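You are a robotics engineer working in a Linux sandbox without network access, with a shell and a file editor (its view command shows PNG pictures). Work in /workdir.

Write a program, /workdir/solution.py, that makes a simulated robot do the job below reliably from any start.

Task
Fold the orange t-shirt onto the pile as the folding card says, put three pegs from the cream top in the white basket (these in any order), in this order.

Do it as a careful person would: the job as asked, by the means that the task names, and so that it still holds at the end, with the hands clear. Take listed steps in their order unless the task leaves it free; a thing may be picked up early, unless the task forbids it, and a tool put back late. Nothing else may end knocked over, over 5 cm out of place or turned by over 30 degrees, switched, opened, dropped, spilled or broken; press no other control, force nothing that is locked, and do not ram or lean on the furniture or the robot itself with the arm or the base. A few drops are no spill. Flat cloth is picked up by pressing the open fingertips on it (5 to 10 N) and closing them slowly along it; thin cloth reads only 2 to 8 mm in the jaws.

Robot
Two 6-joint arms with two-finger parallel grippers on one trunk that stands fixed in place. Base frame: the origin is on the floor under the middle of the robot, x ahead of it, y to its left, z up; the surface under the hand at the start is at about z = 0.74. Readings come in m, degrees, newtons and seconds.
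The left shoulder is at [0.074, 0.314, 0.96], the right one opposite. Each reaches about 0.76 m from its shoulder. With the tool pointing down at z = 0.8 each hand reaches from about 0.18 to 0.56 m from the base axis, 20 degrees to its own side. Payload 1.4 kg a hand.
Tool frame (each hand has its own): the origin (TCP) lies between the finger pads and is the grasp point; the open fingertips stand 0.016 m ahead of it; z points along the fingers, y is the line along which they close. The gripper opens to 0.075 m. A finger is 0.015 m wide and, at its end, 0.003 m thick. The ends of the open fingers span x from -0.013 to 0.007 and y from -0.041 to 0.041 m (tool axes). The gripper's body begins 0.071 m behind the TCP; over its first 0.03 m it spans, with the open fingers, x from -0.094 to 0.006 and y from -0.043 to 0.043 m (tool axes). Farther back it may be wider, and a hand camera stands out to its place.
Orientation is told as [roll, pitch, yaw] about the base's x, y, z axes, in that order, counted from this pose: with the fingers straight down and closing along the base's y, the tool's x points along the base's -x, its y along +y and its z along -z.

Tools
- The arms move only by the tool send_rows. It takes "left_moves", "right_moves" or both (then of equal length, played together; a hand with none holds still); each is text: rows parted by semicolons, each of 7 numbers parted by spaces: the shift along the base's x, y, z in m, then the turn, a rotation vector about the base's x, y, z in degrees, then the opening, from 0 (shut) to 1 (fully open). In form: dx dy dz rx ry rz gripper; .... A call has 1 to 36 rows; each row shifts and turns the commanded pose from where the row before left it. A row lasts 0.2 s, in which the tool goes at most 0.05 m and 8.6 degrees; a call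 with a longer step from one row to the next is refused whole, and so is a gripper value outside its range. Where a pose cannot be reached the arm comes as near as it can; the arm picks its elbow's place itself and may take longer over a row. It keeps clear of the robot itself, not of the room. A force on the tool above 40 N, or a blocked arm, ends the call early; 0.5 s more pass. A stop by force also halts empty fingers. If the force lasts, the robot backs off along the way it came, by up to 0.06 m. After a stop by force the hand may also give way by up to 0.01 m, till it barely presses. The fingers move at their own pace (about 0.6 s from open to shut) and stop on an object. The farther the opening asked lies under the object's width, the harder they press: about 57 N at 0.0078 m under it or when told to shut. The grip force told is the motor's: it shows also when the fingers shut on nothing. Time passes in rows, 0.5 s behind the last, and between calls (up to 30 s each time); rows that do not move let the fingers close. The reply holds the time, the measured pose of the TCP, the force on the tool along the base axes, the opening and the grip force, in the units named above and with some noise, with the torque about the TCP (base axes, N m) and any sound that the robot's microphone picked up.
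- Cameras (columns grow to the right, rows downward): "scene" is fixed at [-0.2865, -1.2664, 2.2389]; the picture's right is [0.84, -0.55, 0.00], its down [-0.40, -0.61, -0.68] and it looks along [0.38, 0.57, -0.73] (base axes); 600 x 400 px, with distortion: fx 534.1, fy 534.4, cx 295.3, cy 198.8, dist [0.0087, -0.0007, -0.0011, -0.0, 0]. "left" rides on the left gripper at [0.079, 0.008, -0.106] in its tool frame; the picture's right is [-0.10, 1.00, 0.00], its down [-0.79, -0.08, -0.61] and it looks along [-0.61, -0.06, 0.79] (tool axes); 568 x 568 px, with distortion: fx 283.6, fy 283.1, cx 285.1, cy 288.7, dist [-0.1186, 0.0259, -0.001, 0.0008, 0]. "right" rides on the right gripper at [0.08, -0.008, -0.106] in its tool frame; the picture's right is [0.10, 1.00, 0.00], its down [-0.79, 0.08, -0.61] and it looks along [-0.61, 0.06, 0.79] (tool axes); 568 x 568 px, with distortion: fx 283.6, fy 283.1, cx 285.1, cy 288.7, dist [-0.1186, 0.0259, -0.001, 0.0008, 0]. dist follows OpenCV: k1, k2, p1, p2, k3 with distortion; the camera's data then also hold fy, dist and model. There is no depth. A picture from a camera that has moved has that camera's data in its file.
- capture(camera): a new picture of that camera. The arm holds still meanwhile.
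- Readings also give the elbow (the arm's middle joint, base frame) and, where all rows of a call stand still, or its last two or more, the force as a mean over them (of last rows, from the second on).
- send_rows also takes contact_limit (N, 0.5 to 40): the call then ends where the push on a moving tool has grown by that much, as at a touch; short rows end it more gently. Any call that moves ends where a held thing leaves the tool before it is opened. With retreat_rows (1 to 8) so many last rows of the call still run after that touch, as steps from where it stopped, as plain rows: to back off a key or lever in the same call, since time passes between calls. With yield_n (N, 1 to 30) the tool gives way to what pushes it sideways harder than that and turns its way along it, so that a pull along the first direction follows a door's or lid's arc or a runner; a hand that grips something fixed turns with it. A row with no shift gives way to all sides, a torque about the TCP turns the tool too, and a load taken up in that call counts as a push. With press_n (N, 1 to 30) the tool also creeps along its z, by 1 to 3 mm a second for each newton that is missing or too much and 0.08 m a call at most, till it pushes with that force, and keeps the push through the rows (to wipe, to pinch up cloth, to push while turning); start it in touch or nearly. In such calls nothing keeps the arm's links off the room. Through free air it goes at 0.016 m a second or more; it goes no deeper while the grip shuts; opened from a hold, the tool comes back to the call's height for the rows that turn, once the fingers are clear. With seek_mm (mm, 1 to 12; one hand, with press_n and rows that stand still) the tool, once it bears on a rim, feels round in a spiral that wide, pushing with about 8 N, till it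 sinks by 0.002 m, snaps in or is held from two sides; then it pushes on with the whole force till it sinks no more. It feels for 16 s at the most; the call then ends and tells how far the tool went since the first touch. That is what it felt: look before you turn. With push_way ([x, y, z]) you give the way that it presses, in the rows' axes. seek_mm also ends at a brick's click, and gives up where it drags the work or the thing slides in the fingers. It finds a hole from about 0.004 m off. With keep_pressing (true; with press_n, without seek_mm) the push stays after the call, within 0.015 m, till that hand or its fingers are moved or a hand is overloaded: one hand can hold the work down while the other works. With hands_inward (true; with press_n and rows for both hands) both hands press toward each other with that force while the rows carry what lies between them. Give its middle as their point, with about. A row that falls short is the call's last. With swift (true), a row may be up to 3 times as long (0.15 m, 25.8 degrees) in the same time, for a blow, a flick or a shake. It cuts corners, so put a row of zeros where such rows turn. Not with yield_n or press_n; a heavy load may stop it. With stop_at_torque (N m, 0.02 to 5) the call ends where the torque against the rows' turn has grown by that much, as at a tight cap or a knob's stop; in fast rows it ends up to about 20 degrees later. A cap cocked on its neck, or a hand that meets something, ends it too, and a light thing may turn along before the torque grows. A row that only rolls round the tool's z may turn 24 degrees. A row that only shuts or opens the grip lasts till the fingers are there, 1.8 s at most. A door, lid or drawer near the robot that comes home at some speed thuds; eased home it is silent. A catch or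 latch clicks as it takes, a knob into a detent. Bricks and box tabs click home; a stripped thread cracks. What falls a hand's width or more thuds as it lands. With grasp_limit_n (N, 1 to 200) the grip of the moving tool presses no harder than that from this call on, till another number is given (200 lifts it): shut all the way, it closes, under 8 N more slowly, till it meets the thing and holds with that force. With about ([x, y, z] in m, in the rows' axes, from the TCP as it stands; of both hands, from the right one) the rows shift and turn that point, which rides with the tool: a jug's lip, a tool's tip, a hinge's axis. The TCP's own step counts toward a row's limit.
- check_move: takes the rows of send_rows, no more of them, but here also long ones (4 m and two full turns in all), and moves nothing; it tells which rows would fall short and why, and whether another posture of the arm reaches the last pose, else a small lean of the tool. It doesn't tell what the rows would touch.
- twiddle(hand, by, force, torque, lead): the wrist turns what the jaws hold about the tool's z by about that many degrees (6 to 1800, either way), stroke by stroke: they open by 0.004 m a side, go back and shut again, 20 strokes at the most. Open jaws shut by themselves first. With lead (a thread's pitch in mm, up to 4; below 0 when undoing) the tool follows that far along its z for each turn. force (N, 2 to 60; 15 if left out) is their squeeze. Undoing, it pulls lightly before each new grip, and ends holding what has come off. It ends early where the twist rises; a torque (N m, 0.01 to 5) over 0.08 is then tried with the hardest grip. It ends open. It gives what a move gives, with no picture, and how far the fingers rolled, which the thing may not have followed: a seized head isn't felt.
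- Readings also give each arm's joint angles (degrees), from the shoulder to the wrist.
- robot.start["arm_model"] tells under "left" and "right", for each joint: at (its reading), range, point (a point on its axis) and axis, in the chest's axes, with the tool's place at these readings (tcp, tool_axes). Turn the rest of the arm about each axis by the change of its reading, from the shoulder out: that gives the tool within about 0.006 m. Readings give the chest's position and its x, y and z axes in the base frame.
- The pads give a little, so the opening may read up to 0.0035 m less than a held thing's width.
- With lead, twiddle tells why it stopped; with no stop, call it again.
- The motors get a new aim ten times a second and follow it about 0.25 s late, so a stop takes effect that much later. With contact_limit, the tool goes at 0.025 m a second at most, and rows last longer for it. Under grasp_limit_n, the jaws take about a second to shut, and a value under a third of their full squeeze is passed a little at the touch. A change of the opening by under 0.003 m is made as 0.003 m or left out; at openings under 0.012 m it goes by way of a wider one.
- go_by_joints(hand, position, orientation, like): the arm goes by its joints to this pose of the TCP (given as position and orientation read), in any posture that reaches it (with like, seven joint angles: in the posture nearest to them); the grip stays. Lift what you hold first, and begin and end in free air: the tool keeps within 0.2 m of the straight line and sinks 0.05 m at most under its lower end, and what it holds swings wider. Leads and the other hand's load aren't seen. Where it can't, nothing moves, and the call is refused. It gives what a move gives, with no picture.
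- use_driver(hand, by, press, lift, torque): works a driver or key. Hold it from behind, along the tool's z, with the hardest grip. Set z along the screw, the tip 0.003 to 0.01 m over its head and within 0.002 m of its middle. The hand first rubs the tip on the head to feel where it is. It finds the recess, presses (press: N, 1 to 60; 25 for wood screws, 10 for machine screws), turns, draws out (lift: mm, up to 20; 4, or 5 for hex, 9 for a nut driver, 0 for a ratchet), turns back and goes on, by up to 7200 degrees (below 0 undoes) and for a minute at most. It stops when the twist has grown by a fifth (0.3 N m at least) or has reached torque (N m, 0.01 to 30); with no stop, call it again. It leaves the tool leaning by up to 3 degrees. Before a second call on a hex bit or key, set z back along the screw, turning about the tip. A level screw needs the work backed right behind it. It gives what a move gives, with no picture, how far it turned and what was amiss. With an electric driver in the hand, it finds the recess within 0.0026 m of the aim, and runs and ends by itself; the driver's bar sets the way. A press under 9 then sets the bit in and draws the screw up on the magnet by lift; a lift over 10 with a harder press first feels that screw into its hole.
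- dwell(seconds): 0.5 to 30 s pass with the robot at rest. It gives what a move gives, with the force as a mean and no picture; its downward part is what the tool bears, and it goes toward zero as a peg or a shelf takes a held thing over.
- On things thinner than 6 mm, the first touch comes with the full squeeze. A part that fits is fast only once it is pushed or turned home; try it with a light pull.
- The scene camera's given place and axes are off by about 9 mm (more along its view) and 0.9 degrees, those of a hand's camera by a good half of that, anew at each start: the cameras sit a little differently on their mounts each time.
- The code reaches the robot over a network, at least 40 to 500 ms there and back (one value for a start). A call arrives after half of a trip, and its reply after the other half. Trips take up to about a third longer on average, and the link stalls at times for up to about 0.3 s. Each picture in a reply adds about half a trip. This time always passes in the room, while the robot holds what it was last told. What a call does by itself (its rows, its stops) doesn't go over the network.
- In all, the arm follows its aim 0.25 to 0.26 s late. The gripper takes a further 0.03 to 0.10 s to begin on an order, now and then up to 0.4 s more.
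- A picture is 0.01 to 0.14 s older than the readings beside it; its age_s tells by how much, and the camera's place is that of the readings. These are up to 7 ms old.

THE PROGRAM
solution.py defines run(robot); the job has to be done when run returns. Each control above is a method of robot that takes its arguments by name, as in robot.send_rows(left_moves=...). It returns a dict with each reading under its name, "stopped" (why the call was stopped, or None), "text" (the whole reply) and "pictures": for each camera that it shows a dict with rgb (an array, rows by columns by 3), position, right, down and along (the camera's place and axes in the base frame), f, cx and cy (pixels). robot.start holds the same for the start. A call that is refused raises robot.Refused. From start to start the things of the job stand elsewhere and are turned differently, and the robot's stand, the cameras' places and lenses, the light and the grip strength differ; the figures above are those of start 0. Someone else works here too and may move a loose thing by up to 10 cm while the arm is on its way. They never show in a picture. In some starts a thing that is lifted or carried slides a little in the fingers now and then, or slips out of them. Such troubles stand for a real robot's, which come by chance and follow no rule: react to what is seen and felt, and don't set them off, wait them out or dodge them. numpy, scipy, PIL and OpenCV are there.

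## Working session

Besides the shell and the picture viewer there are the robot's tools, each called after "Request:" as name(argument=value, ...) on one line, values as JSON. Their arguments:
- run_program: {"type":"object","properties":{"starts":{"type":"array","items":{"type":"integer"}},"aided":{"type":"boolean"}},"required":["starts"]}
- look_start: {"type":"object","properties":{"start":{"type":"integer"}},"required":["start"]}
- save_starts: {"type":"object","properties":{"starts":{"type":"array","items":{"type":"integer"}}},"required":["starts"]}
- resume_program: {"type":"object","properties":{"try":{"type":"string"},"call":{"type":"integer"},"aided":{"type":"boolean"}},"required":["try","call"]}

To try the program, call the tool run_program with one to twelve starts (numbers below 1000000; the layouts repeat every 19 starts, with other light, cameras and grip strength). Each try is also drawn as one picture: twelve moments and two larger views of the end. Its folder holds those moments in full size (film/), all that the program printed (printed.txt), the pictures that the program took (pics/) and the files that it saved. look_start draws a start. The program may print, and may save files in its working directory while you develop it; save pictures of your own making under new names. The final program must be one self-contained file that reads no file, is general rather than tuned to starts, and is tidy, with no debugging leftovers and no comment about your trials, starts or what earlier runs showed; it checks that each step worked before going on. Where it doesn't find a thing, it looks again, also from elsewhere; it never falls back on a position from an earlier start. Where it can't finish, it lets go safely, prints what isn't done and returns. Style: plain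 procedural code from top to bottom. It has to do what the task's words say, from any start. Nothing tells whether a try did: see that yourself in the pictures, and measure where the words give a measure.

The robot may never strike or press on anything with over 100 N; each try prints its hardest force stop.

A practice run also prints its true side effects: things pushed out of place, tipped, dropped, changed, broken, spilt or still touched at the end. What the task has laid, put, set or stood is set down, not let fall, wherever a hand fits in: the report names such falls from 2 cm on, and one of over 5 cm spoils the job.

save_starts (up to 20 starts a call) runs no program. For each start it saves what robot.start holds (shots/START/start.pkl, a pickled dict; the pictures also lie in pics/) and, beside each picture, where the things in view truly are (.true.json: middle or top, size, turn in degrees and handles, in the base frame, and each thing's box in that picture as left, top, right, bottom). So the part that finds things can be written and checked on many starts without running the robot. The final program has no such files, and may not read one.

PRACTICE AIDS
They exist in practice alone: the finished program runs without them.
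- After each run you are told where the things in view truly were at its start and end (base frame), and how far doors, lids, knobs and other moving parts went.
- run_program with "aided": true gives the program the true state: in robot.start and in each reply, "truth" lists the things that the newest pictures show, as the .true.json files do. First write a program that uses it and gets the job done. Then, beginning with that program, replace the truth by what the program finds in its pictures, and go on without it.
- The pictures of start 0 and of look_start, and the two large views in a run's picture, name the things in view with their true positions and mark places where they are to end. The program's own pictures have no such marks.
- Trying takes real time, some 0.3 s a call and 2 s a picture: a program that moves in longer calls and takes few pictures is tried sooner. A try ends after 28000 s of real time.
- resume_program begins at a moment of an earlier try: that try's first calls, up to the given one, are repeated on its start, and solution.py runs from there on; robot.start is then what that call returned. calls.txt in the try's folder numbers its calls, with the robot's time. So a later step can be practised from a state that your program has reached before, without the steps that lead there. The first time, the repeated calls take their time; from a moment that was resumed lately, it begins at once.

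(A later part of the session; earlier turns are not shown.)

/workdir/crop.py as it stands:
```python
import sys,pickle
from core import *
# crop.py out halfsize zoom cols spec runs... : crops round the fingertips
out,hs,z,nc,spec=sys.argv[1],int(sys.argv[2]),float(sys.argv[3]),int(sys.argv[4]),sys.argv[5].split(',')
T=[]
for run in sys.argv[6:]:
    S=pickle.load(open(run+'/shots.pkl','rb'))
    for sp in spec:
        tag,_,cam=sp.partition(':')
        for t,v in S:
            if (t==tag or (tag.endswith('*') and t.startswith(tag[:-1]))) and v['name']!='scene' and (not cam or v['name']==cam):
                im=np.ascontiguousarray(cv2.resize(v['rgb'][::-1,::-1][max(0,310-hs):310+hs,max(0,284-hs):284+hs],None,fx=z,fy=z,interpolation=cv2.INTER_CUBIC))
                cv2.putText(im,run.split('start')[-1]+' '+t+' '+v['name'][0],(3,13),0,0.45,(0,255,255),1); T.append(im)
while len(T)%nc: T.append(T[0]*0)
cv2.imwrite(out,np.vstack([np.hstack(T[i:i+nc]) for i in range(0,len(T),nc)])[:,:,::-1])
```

Request:
run_program(starts=[4,23,42,61,80,99])

```text
start 4: the program ran to its end; ended at 73 s after 53 calls; force stops 0; side effects: none; picture: runs/007_start4/film.png
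truly, at the start (base frame, m): orange t-shirt middle [0.466, 0.021, 0.742], its own corners (two of the hem, then the upper outer ends) [[0.588, -0.237, 0.742], [0.261, -0.177, 0.742], [0.239, 0.18, 0.743], [0.735, 0.088, 0.743]], the middle of its top edge [0.503, 0.22, 0.742], 100% lying open; peg middle [0.406, 0.571, 0.746], turned -41.0 degrees; white basket top [0.664, 0.392, 0.744], turned -13.0 degrees; peg middle [0.339, 0.445, 0.746], turned 64.0 degrees; peg middle [0.517, -0.586, 0.746], turned 110.0 degrees; white basket middle [0.664, 0.392, 0.765], turned -13.0 degrees; folded orange t-shirt middle [0.399, -0.384, 0.771], turned -90.0 degrees; folded orange t-shirt middle [0.397, -0.382, 0.75], turned -93.0 degrees
truly, at the end (base frame, m): orange t-shirt middle [0.427, 0.017, 0.743], its own corners (two of the hem, then the upper outer ends) [[0.545, -0.242, 0.742], [0.244, -0.165, 0.747], [0.215, 0.167, 0.741], [0.695, 0.082, 0.742]], the middle of its top edge [0.463, 0.214, 0.742], 100% lying open; peg middle [0.406, 0.571, 0.746], turned -41.0 degrees; white basket top [0.664, 0.392, 0.744], turned -13.0 degrees; peg middle [0.339, 0.445, 0.746], turned 64.0 degrees; peg middle [0.517, -0.586, 0.746], turned 110.0 degrees; folded orange t-shirt middle [0.397, -0.382, 0.75], turned -93.0 degrees; folded orange t-shirt middle [0.399, -0.384, 0.771], turned -90.0 degrees

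start 23: the program ran to its end; ended at 120 s after 53 calls; force stops 0; side effects: none; picture: runs/007_start23/film.png
truly, at the start (base frame, m): orange t-shirt middle [0.466, 0.021, 0.742], its own corners (two of the hem, then the upper outer ends) [[0.588, -0.237, 0.742], [0.261, -0.177, 0.742], [0.239, 0.18, 0.743], [0.735, 0.088, 0.743]], the middle of its top edge [0.503, 0.22, 0.742], 100% lying open; peg middle [0.406, 0.571, 0.746], turned -41.0 degrees; white basket top [0.664, 0.392, 0.744], turned -13.0 degrees; peg middle [0.339, 0.445, 0.746], turned 64.0 degrees; peg middle [0.517, -0.586, 0.746], turned 110.0 degrees; folded orange t-shirt middle [0.399, -0.384, 0.771], turned -90.0 degrees; folded orange t-shirt middle [0.397, -0.382, 0.75], turned -93.0 degrees; blue scrap tray middle [0.28, -0.61, 0.751], turned -90.0 degrees; new wheel middle [0.265, -0.745, 0.75], turned -90.0 degrees
truly, at the end (base frame, m): orange t-shirt middle [0.436, 0.021, 0.743], its own corners (two of the hem, then the upper outer ends) [[0.555, -0.237, 0.742], [0.242, -0.17, 0.752], [0.235, 0.189, 0.741], [0.7, 0.088, 0.742]], the middle of its top edge [0.471, 0.217, 0.742], 100% lying open; peg middle [0.339, 0.445, 0.746], turned 64.0 degrees; peg middle [0.517, -0.586, 0.746], turned 110.0 degrees; folded orange t-shirt middle [0.397, -0.382, 0.75], turned -93.0 degrees; folded orange t-shirt middle [0.399, -0.384, 0.771], turned -90.0 degrees; zero key cap middle [0.376, -0.229, 0.388], turned -90.0 degrees

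start 42: the program ran to its end; ended at 77 s after 53 calls; force stops 0; side effects: none; picture: runs/007_start42/film.png
truly, at the start (base frame, m): orange t-shirt middle [0.466, 0.021, 0.742], its own corners (two of the hem, then the upper outer ends) [[0.588, -0.237, 0.742], [0.261, -0.177, 0.742], [0.239, 0.18, 0.743], [0.735, 0.088, 0.743]], the middle of its top edge [0.503, 0.22, 0.742], 100% lying open; peg middle [0.406, 0.571, 0.746], turned -41.0 degrees; white basket top [0.664, 0.392, 0.744], turned -13.0 degrees; peg middle [0.339, 0.445, 0.746], turned 64.0 degrees; peg middle [0.517, -0.586, 0.746], turned 110.0 degrees; folded orange t-shirt middle [0.399, -0.384, 0.771], turned -90.0 degrees; folded orange t-shirt middle [0.397, -0.382, 0.75], turned -93.0 degrees; blue scrap tray middle [0.28, -0.61, 0.751], turned -90.0 degrees; new wheel middle [0.265, -0.745, 0.75], turned -90.0 degrees; folding card middle [0.762, -0.398, 0.881], turned -88.0 degrees; white basket middle [0.664, 0.392, 0.765], turned -13.0 degrees
truly, at the end (base frame, m): orange t-shirt middle [0.435, 0.028, 0.743], its own corners (two of the hem, then the upper outer ends) [[0.561, -0.228, 0.742], [0.251, -0.169, 0.752], [0.213, 0.179, 0.745], [0.702, 0.1, 0.742]], the middle of its top edge [0.466, 0.225, 0.742], 100% lying open; peg middle [0.406, 0.571, 0.746], turned -41.0 degrees; peg middle [0.339, 0.445, 0.746], turned 64.0 degrees; peg middle [0.517, -0.586, 0.746], turned 110.0 degrees; folded orange t-shirt middle [0.397, -0.382, 0.75], turned -93.0 degrees; folded orange t-shirt middle [0.399, -0.384, 0.771], turned -90.0 degrees

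start 61: the program ran to its end; ended at 79 s after 54 calls; force stops 0; side effects: none; picture: runs/007_start61/film.png
truly, at the start (base frame, m): orange t-shirt middle [0.466, 0.021, 0.742], its own corners (two of the hem, then the upper outer ends) [[0.588, -0.237, 0.742], [0.261, -0.177, 0.742], [0.239, 0.18, 0.743], [0.735, 0.088, 0.743]], the middle of its top edge [0.503, 0.22, 0.742], 100% lying open; peg middle [0.406, 0.571, 0.746], turned -41.0 degrees; white basket top [0.664, 0.392, 0.744], turned -13.0 degrees; peg middle [0.339, 0.445, 0.746], turned 64.0 degrees; peg middle [0.517, -0.586, 0.746], turned 110.0 degrees; folded orange t-shirt middle [0.399, -0.384, 0.771], turned -90.0 degrees; folded orange t-shirt middle [0.397, -0.382, 0.75], turned -93.0 degrees; blue scrap tray middle [0.28, -0.61, 0.751], turned -90.0 degrees; new wheel middle [0.265, -0.745, 0.75], turned -90.0 degrees; folding card middle [0.762, -0.398, 0.881], turned -88.0 degrees
truly, at the end (base frame, m): orange t-shirt middle [0.435, 0.019, 0.743], its own corners (two of the hem, then the upper outer ends) [[0.558, -0.237, 0.742], [0.281, -0.162, 0.742], [0.229, 0.177, 0.742], [0.7, 0.093, 0.742]], the middle of its top edge [0.465, 0.216, 0.742], 100% lying open; peg middle [0.406, 0.571, 0.746], turned -41.0 degrees; peg middle [0.339, 0.445, 0.746], turned 64.0 degrees; peg middle [0.517, -0.586, 0.746], turned 110.0 degrees; folded orange t-shirt middle [0.397, -0.382, 0.75], turned -93.0 degrees; folded orange t-shirt middle [0.399, -0.384, 0.771], turned -90.0 degrees; nine key cap middle [0.376, -0.171, 0.388], turned -97.0 degrees; zero key cap middle [0.376, -0.229, 0.388], turned -90.0 degrees; blue scrap tray middle [0.28, -0.61,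 0.751], turned -90.0 degrees

start 80: the program ran to its end; ended at 79 s after 54 calls; force stops 0; side effects: none; picture: runs/007_start80/film.png
truly, at the start (base frame, m): orange t-shirt middle [0.466, 0.021, 0.742], its own corners (two of the hem, then the upper outer ends) [[0.588, -0.237, 0.742], [0.261, -0.177, 0.742], [0.239, 0.18, 0.743], [0.735, 0.088, 0.743]], the middle of its top edge [0.503, 0.22, 0.742], 100% lying open; peg middle [0.406, 0.571, 0.746], turned -41.0 degrees; peg middle [0.339, 0.445, 0.746], turned 64.0 degrees; peg middle [0.517, -0.586, 0.746], turned 110.0 degrees; folded orange t-shirt middle [0.399, -0.384, 0.771], turned -90.0 degrees; folded orange t-shirt middle [0.397, -0.382, 0.75], turned -93.0 degrees; blue scrap tray middle [0.28, -0.61, 0.751], turned -90.0 degrees; new wheel middle [0.265, -0.745, 0.75], turned -90.0 degrees; folding card middle [0.762, -0.398, 0.881], turned -88.0 degrees
truly, at the end (base frame, m): orange t-shirt middle [0.449, 0.02, 0.742], its own corners (two of the hem, then the upper outer ends) [[0.572, -0.237, 0.742], [0.262, -0.177, 0.753], [0.229, 0.175, 0.743], [0.718, 0.089, 0.742]], the middle of its top edge [0.484, 0.219, 0.742], 100% lying open; peg middle [0.406, 0.571, 0.746], turned -41.0 degrees; peg middle [0.339, 0.445, 0.746], turned 64.0 degrees; peg middle [0.517, -0.586, 0.746], turned 110.0 degrees; folded orange t-shirt middle [0.397, -0.382, 0.75], turned -93.0 degrees; folded orange t-shirt middle [0.399, -0.384, 0.771], turned -90.0 degrees; blue scrap tray middle [0.28, -0.61, 0.751], turned -90.0 degrees

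start 99: the program ran to its end; ended at 87 s after 54 calls; force stops 0; side effects: none; picture: runs/007_start99/film.png
truly, at the start (base frame, m): orange t-shirt middle [0.466, 0.021, 0.742], its own corners (two of the hem, then the upper outer ends) [[0.588, -0.237, 0.742], [0.261, -0.177, 0.742], [0.239, 0.18, 0.743], [0.735, 0.088, 0.743]], the middle of its top edge [0.503, 0.22, 0.742], 100% lying open; peg middle [0.406, 0.571, 0.746], turned -41.0 degrees; white basket top [0.664, 0.392, 0.744], turned -13.0 degrees; peg middle [0.339, 0.445, 0.746], turned 64.0 degrees; peg middle [0.517, -0.586, 0.746], turned 110.0 degrees; folded orange t-shirt middle [0.399, -0.384, 0.771], turned -90.0 degrees; folded orange t-shirt middle [0.397, -0.382, 0.75], turned -93.0 degrees; blue scrap tray middle [0.28, -0.61, 0.751], turned -90.0 degrees; new wheel middle [0.265, -0.745, 0.75], turned -90.0 degrees; folding card middle [0.762, -0.398, 0.881], turned -88.0 degrees
truly, at the end (base frame, m): orange t-shirt middle [0.433, 0.021, 0.743], its own corners (two of the hem, then the upper outer ends) [[0.555, -0.236, 0.742], [0.245, -0.168, 0.742], [0.22, 0.17, 0.741], [0.699, 0.093, 0.742]], the middle of its top edge [0.463, 0.218, 0.742], 100% lying open; peg middle [0.517, -0.586, 0.746], turned 110.0 degrees; folded orange t-shirt middle [0.397, -0.382, 0.75], turned -93.0 degrees; folded orange t-shirt middle [0.399, -0.384, 0.771], turned -90.0 degrees; nine key cap middle [0.376, -0.171, 0.388], turned -97.0 degrees; zero key cap middle [0.376, -0.229, 0.388], turned -90.0 degrees; one key cap middle [0.376, 0.181, 0.388], turned -85.0 degrees; eight key cap middle [0.431, -0.171, 0.388], turned -93.0 degrees
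```

```bash
cd /workdir; for s in 4 23 42 61 80 99; do echo == $s; grep -E "RESULT|LIFTED|short|Trace" runs/007_start$s/say.txt | cut -c1-260; done; sed -n 7,22p runs/007_start4/say.txt; python3 crop.py v/a.png 110 1.0 6 b0,b1,b2 runs/007_start{4,23,42,61,80,99}
```

```text
== 4
RESULT A 0.007 0.03 6 10 {'left': 0.0039, 'right': 0.0031} l [  3.1  -3.  -12.9] rot [ 0.8  0.1 -0.2] r [ 3.   1.5 -8.4] rot [ 0.6 -0.2  0.2]
LIFTED [('right', 0.0031, 56.1), ('left', 0.0036, 15.1)]
RESULT A 0.007 0.045 10 14 {'left': 0.0039, 'right': 0.0044} l [  5.6  -5.8 -13. ] rot [1.6 0.4 0.3] r [ 0.2  2.3 -8.7] rot [ 0.5 -0.1 -0.2]
LIFTED [('right', 0.0044, 40.5), ('left', 0.0036, 34.2)]
RESULT B 0.007 0.03 10 10 {'left': 0.0057, 'right': 0.0065} l [  6.8  -1.7 -11.7] rot [-0.6 -0.3 -0.7] r [ 3.5  5.  -7.2] rot [-0.5 -0.4 -0.4]
LIFTED [('right', 0.0026, 29.4), ('left', 0.0031, 56.4)]
== 23
RESULT A 0.007 0.03 10 10 {'left': 0.0036, 'right': 0.0029} l [ 2.6 -2.9 -9. ] rot [ 1.2  0.3 -0.1] r [ 4.3  0.7 -5.4] rot [0.9 0.1 0.4]
LIFTED [('right', 0.0029, 55.7), ('left', 0.0036, 24.5)]
RESULT A -0.004 0.03 10 10 {'left': 0.0034, 'right': 0.0031} l [ 2.5 -6.7 -9.1] rot [ 2.2  0.6 -0.4] r [ 5.3  2.6 -5.5] rot [0.9 0.1 0. ]
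LIFTED [('right', 0.0031, 55.6), ('left', 0.0031, 22.5)]
RESULT B 0.007 0.045 6 14 {'left': 0.0038, 'right': 0.0031} l [ 5.  -1.5 -7.9] rot [-0.3 -0.5 -0.5] r [ 4.3  5.8 -5. ] rot [-0.6 -0.5 -0.5]
LIFTED [('right', 0.0031, 56.4), ('left', 0.0038, 12.6)]
== 42
RESULT A -0.004 0.04 10 12 {'left': 0.0039, 'right': 0.0043} l [  4.3  -6.8 -14.6] rot [ 2.1  0.4 -0.6] r [13.5  0.2 -6.9] rot [2.9 0.  0.2]
LIFTED [('right', 0.0039, 6.3), ('left', 0.0039, 15.7)]
RESULT A 0.007 0.02 10 6 {'left': 0.0027, 'right': 0.0035} l [  3.   -3.5 -13.7] rot [1.2 0.3 0.1] r [ 6.2  4.  -4.9] rot [ 0.7 -0.1 -0.2]
LIFTED [('right', 0.0, 43.2), ('left', 0.0027, 54.4)]
RESULT B -0.004 0.03 10 10 {'left': 0.0027, 'right': 0.0027} l [  5.3  -0.9 -14. ] rot [ 0.4 -0.2 -0.6] r [ 5.2 10.7 -6.6] rot [-2.1 -0.1 -0.3]
LIFTED [('right', 0.0027, 39.8), ('left', 0.0027, 56.3)]
== 61
RESULT B 0.007 0.03 6 10 {'left': 0.003, 'right': 0.0036} l [  6.3  -0.2 -11.2] rot [-1.1 -0.3 -0.7] r [  4.5   4.  -12.3] rot [-0.9 -0.2  0.3]
LIFTED [('right', 0.0036, 39.2), ('left', 0.003, 35.2)]
RESULT B 0.007 0.045 10 14 {'left': 0.0032, 'right': 0.0042} l [  3.3  -0.6 -11.6] rot [-0.5 -0.1 -0.2] r [  1.2   2.6 -12.7] rot [-0.7  0.1 -0.1]
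LIFTED [('right', 0.004, 37.1), ('left', 0.0032, 34.1)]
RESULT A 0.007 0.03 10 4 {'left': 0.0032, 'right': 0.0027} l [  2.6  -3.4 -11.3] rot [1.6 0.2 0.5] r [  2.7   2.  -12.2] rot [ 0.9 -0.5  0.2]
LIFTED [('right', 0.0027, 55.8), ('left', 0.003, 56.2)]
== 80
RESULT B 0.007 0.03 10 10 {'left': 0.0026, 'right': 0.0029} l [ 5.8 -1.6 -3.6] rot [-0.7 -0.4 -0.6] r [6.3 3.1 0.1] rot [-0.9 -0.3  0.2]
LIFTED [('right', 0.0029, 35.9), ('left', 0.0026, 55.4)]
RESULT B 0.007 0.02 10 6 {'left': 0.0038, 'right': 0.0038} l [ 3.5 -2.  -2.8] rot [-0.7 -0.1  0.2] r [2.9 2.7 0.9] rot [-1.1  0.3 -0.3]
LIFTED [('right', 0.0, 42.5), ('left', 0.0019, 56.1)]
RESULT A -0.004 0.022 6 6 {'left': 0.0022, 'right': 0.0013} l [ 7.3 -3.8 -3.7] rot [ 0.9 -0.4  0.3] r [6.5 3.  0.1] rot [ 0.1 -0.5  0.1]
LIFTED [('right', 0.0013, 55.9), ('left', 0.0022, 56.5)]
== 99
RESULT A 0.007 0.045 6 14 {'left': 0.007, 'right': 0.0059} l [ 2.6 -5.4 -8.6] rot [1.7 0.4 0.1] r [ 3.3 -0.7 -6.2] rot [ 0.7 -0.   0.5]
LIFTED [('right', 0.0027, 55.8), ('left', 0.0035, 54.0)]
RESULT A 0.007 0.03 15 10 {'left': 0.0039, 'right': 0.0027} l [ 1.8 -2.8 -9.7] rot [ 2.3  1.1 -0.1] r [ 6.4  1.1 -7.4] rot [2.1 0.6 0.6]
LIFTED [('right', 0.0027, 56.0), ('left', 0.0039, 21.6)]
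RESULT B -0.004 0.04 6 12 {'left': 0.0031, 'right': 0.0043} l [ 5.8 -1.3 -9.1] rot [ 0.6 -0.3 -0.6] r [ 5.5  9.5 -7. ] rot [-1.8 -0.5  0.2]
LIFTED [('right', 0.0043, 7.0), ('left', 0.0031, 50.2)]
TEST 0 A 0.007 0.03 6 10
  #17 send_rows [] t=17.0 wall=34 stop=None | l [0.2496, 0.1608, 0.7768] F[1.1, 0.2, 2.4] w0.0299 0.0 | r [0.278, -0.1612, 0.7704] F[-0.1, -0.5, 1.6] w0.0299 0.1
above l [-0.5 -0.2  5.8] rot [ 0.   0.7 -0.2] r [-1.   0.1  5.5] rot [-0.3 -0.3  0.9]
settled l [-0.5 -0.2  5.8] rot [ 0.   0.7 -0.2] r [-1.   0.1  5.5] rot [-0.3 -0.3  0.9]
  #20 send_rows ['press_n'] t=26.8 wall=126 stop=None | l [0.2531, 0.1579, 0.7576] F[0.4, 1.1, 9.3] w0.0039 15.1 | r [0.2822, -0.1594, 0.7567] F[0.0, 0.2, 8.4] w0.0031 55.9
RESULT A 0.007 0.03 6 10 {'left': 0.0039, 'right': 0.0031} l [  3.1  -3.  -12.9] rot [ 0.8  0.1 -0.2] r [ 3.   1.5 -8.4] rot [ 0.6 -0.2  0.2]
  #21 send_rows [] t=28.1 wall=137 stop=None | l [0.2591, 0.1584, 0.8048] F[-0.4, -1.3, -2.8] w0.0036 15.1 | r [0.2907, -0.1641, 0.7971] F[-0.7, 1.1, -2.6] w0.0031 56.1
LIFTED [('right', 0.0031, 56.1), ('left', 0.0036, 15.1)]
  #24 send_rows [] t=29.6 wall=160 stop=None | l [0.253, 0.1593, 0.78] F[0.8, 0.0, 2.3] w0.0036 15.0 | r [0.2825, -0.1612, 0.7722] F[0.7, -0.9, 1.8] w0.0031 56.0
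  #25 send_rows ['press_n'] t=32.8 wall=203 stop=None | l [0.2542, 0.1588, 0.7649] F[0.0, 0.3, 1.5] w0.0296 0.1 | r [0.2826, -0.1604, 0.7573] F[-0.4, -1.0, 3.1] w0.0296 0.3
  #26 send_rows [] t=34.1 wall=215 stop=None | l [0.2452, 0.1636, 0.8175] F[-0.5, 0.6, -2.5] w0.0296 0.0 | r [0.2747, -0.1673, 0.8088] F[1.7, 0.3, -2.5] w0.0296 0.1
TEST 1 A 0.007 0.045 10 14
  #29 send_rows [] t=35.6 wall=220 stop=None | l [0.2549, 0.1539, 0.7834] F[0.7, 0.4, 0.9] w0.0447 0.1 | r [0.2847, -0.162, 0.7775] F[-0.4, 1.1, 2.1] w0.0447 0.1
above l [ 2.8  0.2 12.5] rot [0.  0.3 0.2] r [-2.5  0.4 12. ] rot [ 0.2  0.1 -0.2]
settled l [ 2.8  0.2 12.5] rot [0.  0.3 0.2] r [-2.5  0.4 12. ] rot [ 0.2  0.1 -0.2]
  #32 send_rows ['press_n'] t=44.2 wall=339 stop=None | l [0.2579, 0.1485, 0.7573] F[-0.2, 1.1, 12.2] w0.0039 34.1 | r [0.287, -0.1602, 0.7562] F[-3.7, -0.8, 13.1] w0.0044 40.8
```

View /workdir/v/a.png

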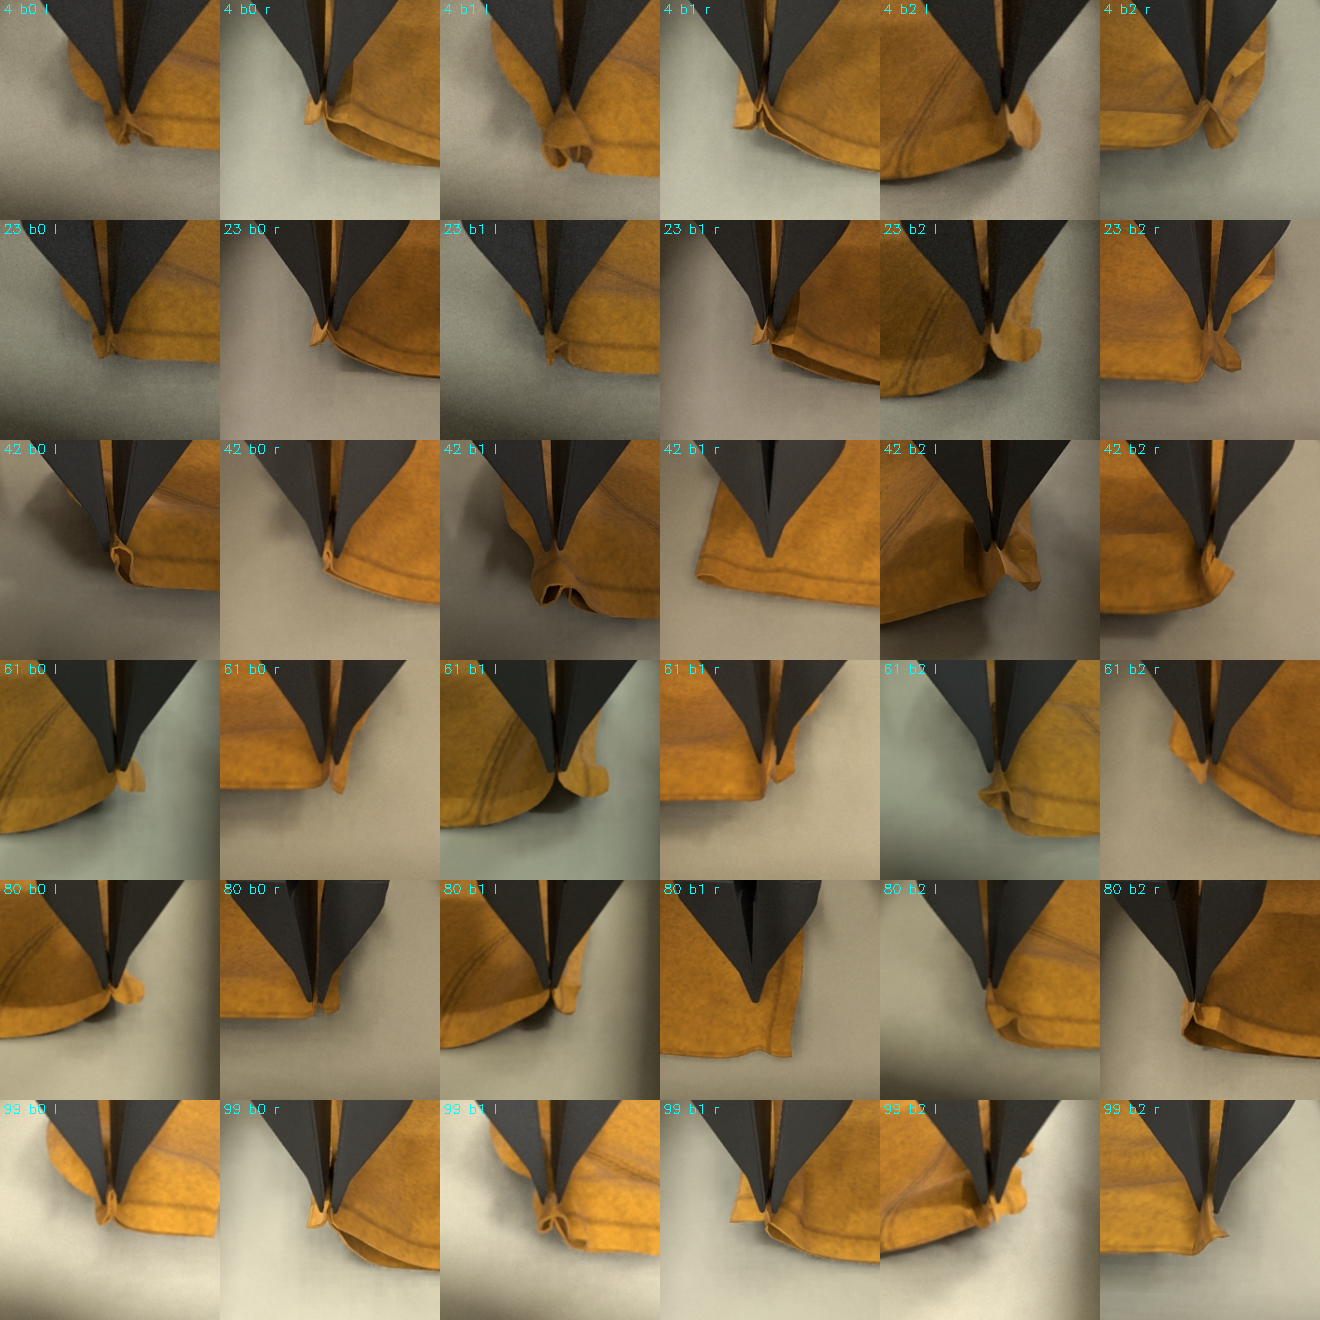

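```bash
cd /workdir && for s in 4 23 42 61 80 99; do echo == $s; grep -E "press_n" runs/007_start$s/say.txt | cut -c1-52 | tr '\n' ' ' | sed 's/send_rows//g;s/\[.press_n.\]//g'; echo; tail -1 runs/007_start$s/say.txt | cut -c1-40; done; python3 crop.py v/a.png 150 0.73 6 a0,c0,c1 runs/007_start{4,23,42,61,80,99}
```

```text
== 4
  #20   t=26.8 wall=126 stop=Non   #25   t=32.8 wall=203 stop=Non   #32   t=44.2 wall=339 stop=Non   #37   t=55.2 wall=520 stop=Non   #45   t=66.3 wall=593 stop=sto   #50   t=71.7 wall=636 stop=Non 
  #51 send_rows [] t=72.9 wall=643 stop=
== 23
  #20   t=34.1 wall=170 stop=Non   #25   t=41.4 wall=314 stop=Non   #32   t=56.9 wall=502 stop=Non   #37   t=73.4 wall=654 stop=Non   #45   t=95.1 wall=784 stop=Non   #50   t=117.5 wall=965 stop=No 
  #51 send_rows [] t=119.1 wall=975 stop
== 42
  #20   t=32.2 wall=140 stop=Non   #25   t=38.9 wall=230 stop=Non   #32   t=47.4 wall=306 stop=sto   #37   t=54.0 wall=385 stop=Non   #45   t=67.0 wall=510 stop=Non   #50   t=74.4 wall=583 stop=Non 
  #51 send_rows [] t=75.8 wall=595 stop=
== 61
  #20   t=32.2 wall=169 stop=Non   #25   t=39.0 wall=278 stop=Non   #33   t=50.9 wall=366 stop=Non   #38   t=57.9 wall=529 stop=Non   #46   t=69.6 wall=605 stop=Non   #51   t=76.5 wall=663 stop=Non 
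  #52 send_rows [] t=77.9 wall=672 stop=
== 80
  #20   t=23.5 wall=139 stop=Non   #25   t=34.2 wall=296 stop=Non   #33   t=42.0 wall=368 stop=sto   #38   t=47.5 wall=485 stop=Non   #46   t=63.0 wall=610 stop=Non   #51   t=78.0 wall=750 stop=Non 
  #52 send_rows [] t=79.2 wall=759 stop=
== 99
  #20   t=26.0 wall=114 stop=sto   #25   t=32.2 wall=192 stop=Non   #33   t=46.4 wall=349 stop=Non   #38   t=52.6 wall=479 stop=Non   #46   t=69.4 wall=609 stop=Non   #51   t=85.0 wall=741 stop=Non 
  #52 send_rows [] t=86.3 wall=750 stop=
```

View /workdir/v/a.png

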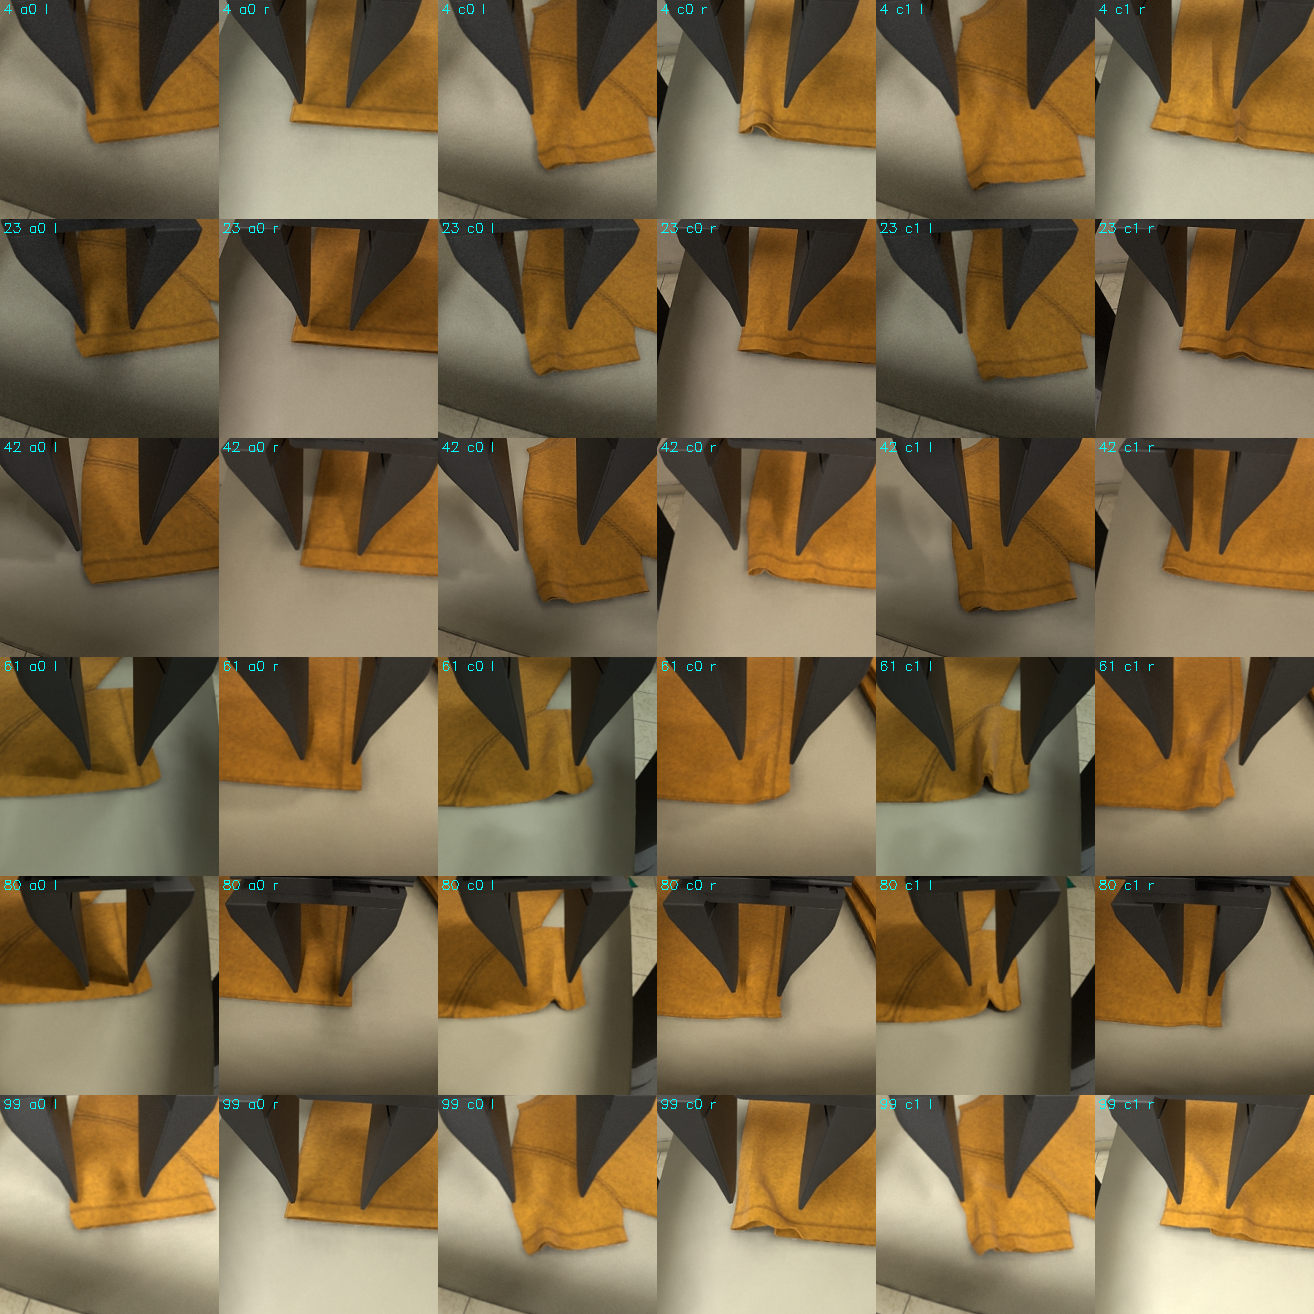

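```bash
cd /workdir && python3 - <<'E'
import pickle
for s,idx in ((4,[20,25,37,45]),(23,[20,50]),(99,[20])):
    L=pickle.load(open(f'runs/007_start{s}/log.pkl','rb'))
    for i in idx:
        n,kw,r=L[i]; print(s,i,kw.get('press_n'),len(kw['left_moves'].split(';')),round(r['t']-[x[2]['t'] for x in L[:i] if 't' in x[2]][-1],1),r['stopped'],[l for l in r['text'].split('\n') if not l.startswith(('left_','right_','chest','t:'))], r['left_force'],r['right_force'])
print(L[20][2]['text'])
E
head -30 runs/007_start23/calls.txt | cut -c1-150 | tail -14
```

```text
4 20 6 20 9.8 None ["left joints allow a turn about the tool's z of: [0.0, -70.0]", "right joints allow a turn about the tool's z of: [170.0, -80.0]"] [0.4, 1.1, 9.3] [0.0, 0.2, 8.4]
4 25 3 10 3.2 None ["left joints allow a turn about the tool's z of: [140.0, -70.0]", "right joints allow a turn about the tool's z of: [170.0, -80.0]"] [0.0, 0.3, 1.5] [-0.4, -1.0, 3.1]
4 37 3 10 8.2 None ["left joints allow a turn about the tool's z of: [130.0, -70.0]", "right joints allow a turn about the tool's z of: [170.0, -70.0]"] [0.2, 0.2, 2.7] [-0.2, -1.1, 5.6]
4 45 10 20 5.4 stopped in row 15 (left hand): the held thing left the tool; the commanded pose is now the measured one ["left joints allow a turn about the tool's z of: [80.0, -160.0]", "right joints allow a turn about the tool's z of: [80.0, -170.0]", 'stopped in row 15 (left hand): the held thing left the tool; the commanded pose is now the measured one'] [0.6, -0.8, 5.0] [0.3, -0.8, 4.6]
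23 20 10 20 11.0 None ["left joints allow a turn about the tool's z of: [0.0, -70.0]", "right joints allow a turn about the tool's z of: [170.0, -80.0]"] [-1.8, 1.3, 12.6] [-1.3, -0.9, 12.6]
23 50 3 10 18.1 None ["left joints allow a turn about the tool's z of: [80.0, -170.0]", "right joints allow a turn about the tool's z of: [70.0, -170.0]"] [0.9, -1.3, 3.7] [1.2, 1.0, 3.0]
99 20 6 24 7.3 stopped in row 19 (right hand): the held thing left the tool; the commanded pose is now the measured one ["left joints allow a turn about the tool's z of: [140.0, -70.0]", "right joints allow a turn about the tool's z of: [170.0, -70.0]", 'stopped in row 19 (right hand): the held thing left the tool; the commanded pose is now the measured one'] [1.3, 0.3, 4.3] [-0.4, 0.4, 4.2]
t: 26.0
left_position: [0.2552, 0.15, 0.7579]
left_orientation: [-0.8, -0.8, 17.2]
left_force: [1.3, 0.3, 4.3]
left_moment: [-0.03, -0.02, -0.01]
left_width: 0.007
left_gripper_force: 1.1
left_joint angles: [30.1, 22.8, 0.0, 135.2, 20.9, 90.0, 47.3]
left_elbow: [0.166, 0.239, 1.2029]
right_position: [0.2892, -0.1626, 0.7575]
right_orientation: [-0.7, -4.1, 77.1]
right_force: [-0.4, 0.4, 4.2]
right_moment: [0.03, 0.0, -0.02]
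right_width: 0.0059
right_gripper_force: 1.7
right_joint angles: [35.8, 24.7, 0.0, 131.4, 20.4, 87.8, -41.2]
right_elbow: [0.166, -0.224, 1.1998]
left joints allow a turn about the tool's z of: [140.0, -70.0]
right joints allow a turn about the tool's z of: [170.0, -70.0]
chest position: [0.0001, -0.0001, 0.9601]
chest axes: [[1.0, 0.0, 0.0001], [0.0, 1.0, 0.0], [-0.0001, 0.0, 1.0]]
stopped in row 19 (right hand): the held thing left the tool; the commanded pose is now the measured one
17 23.1 s send_rows
18 23.5 s capture
19 24.0 s capture
20 34.1 s send_rows
21 35.7 s send_rows
22 36.1 s capture
23 36.7 s capture
24 38.3 s send_rows
25 41.4 s send_rows
26 42.9 s send_rows
27 43.3 s capture
28 43.9 s capture
29 45.6 s send_rows
30 46.0 s capture
```

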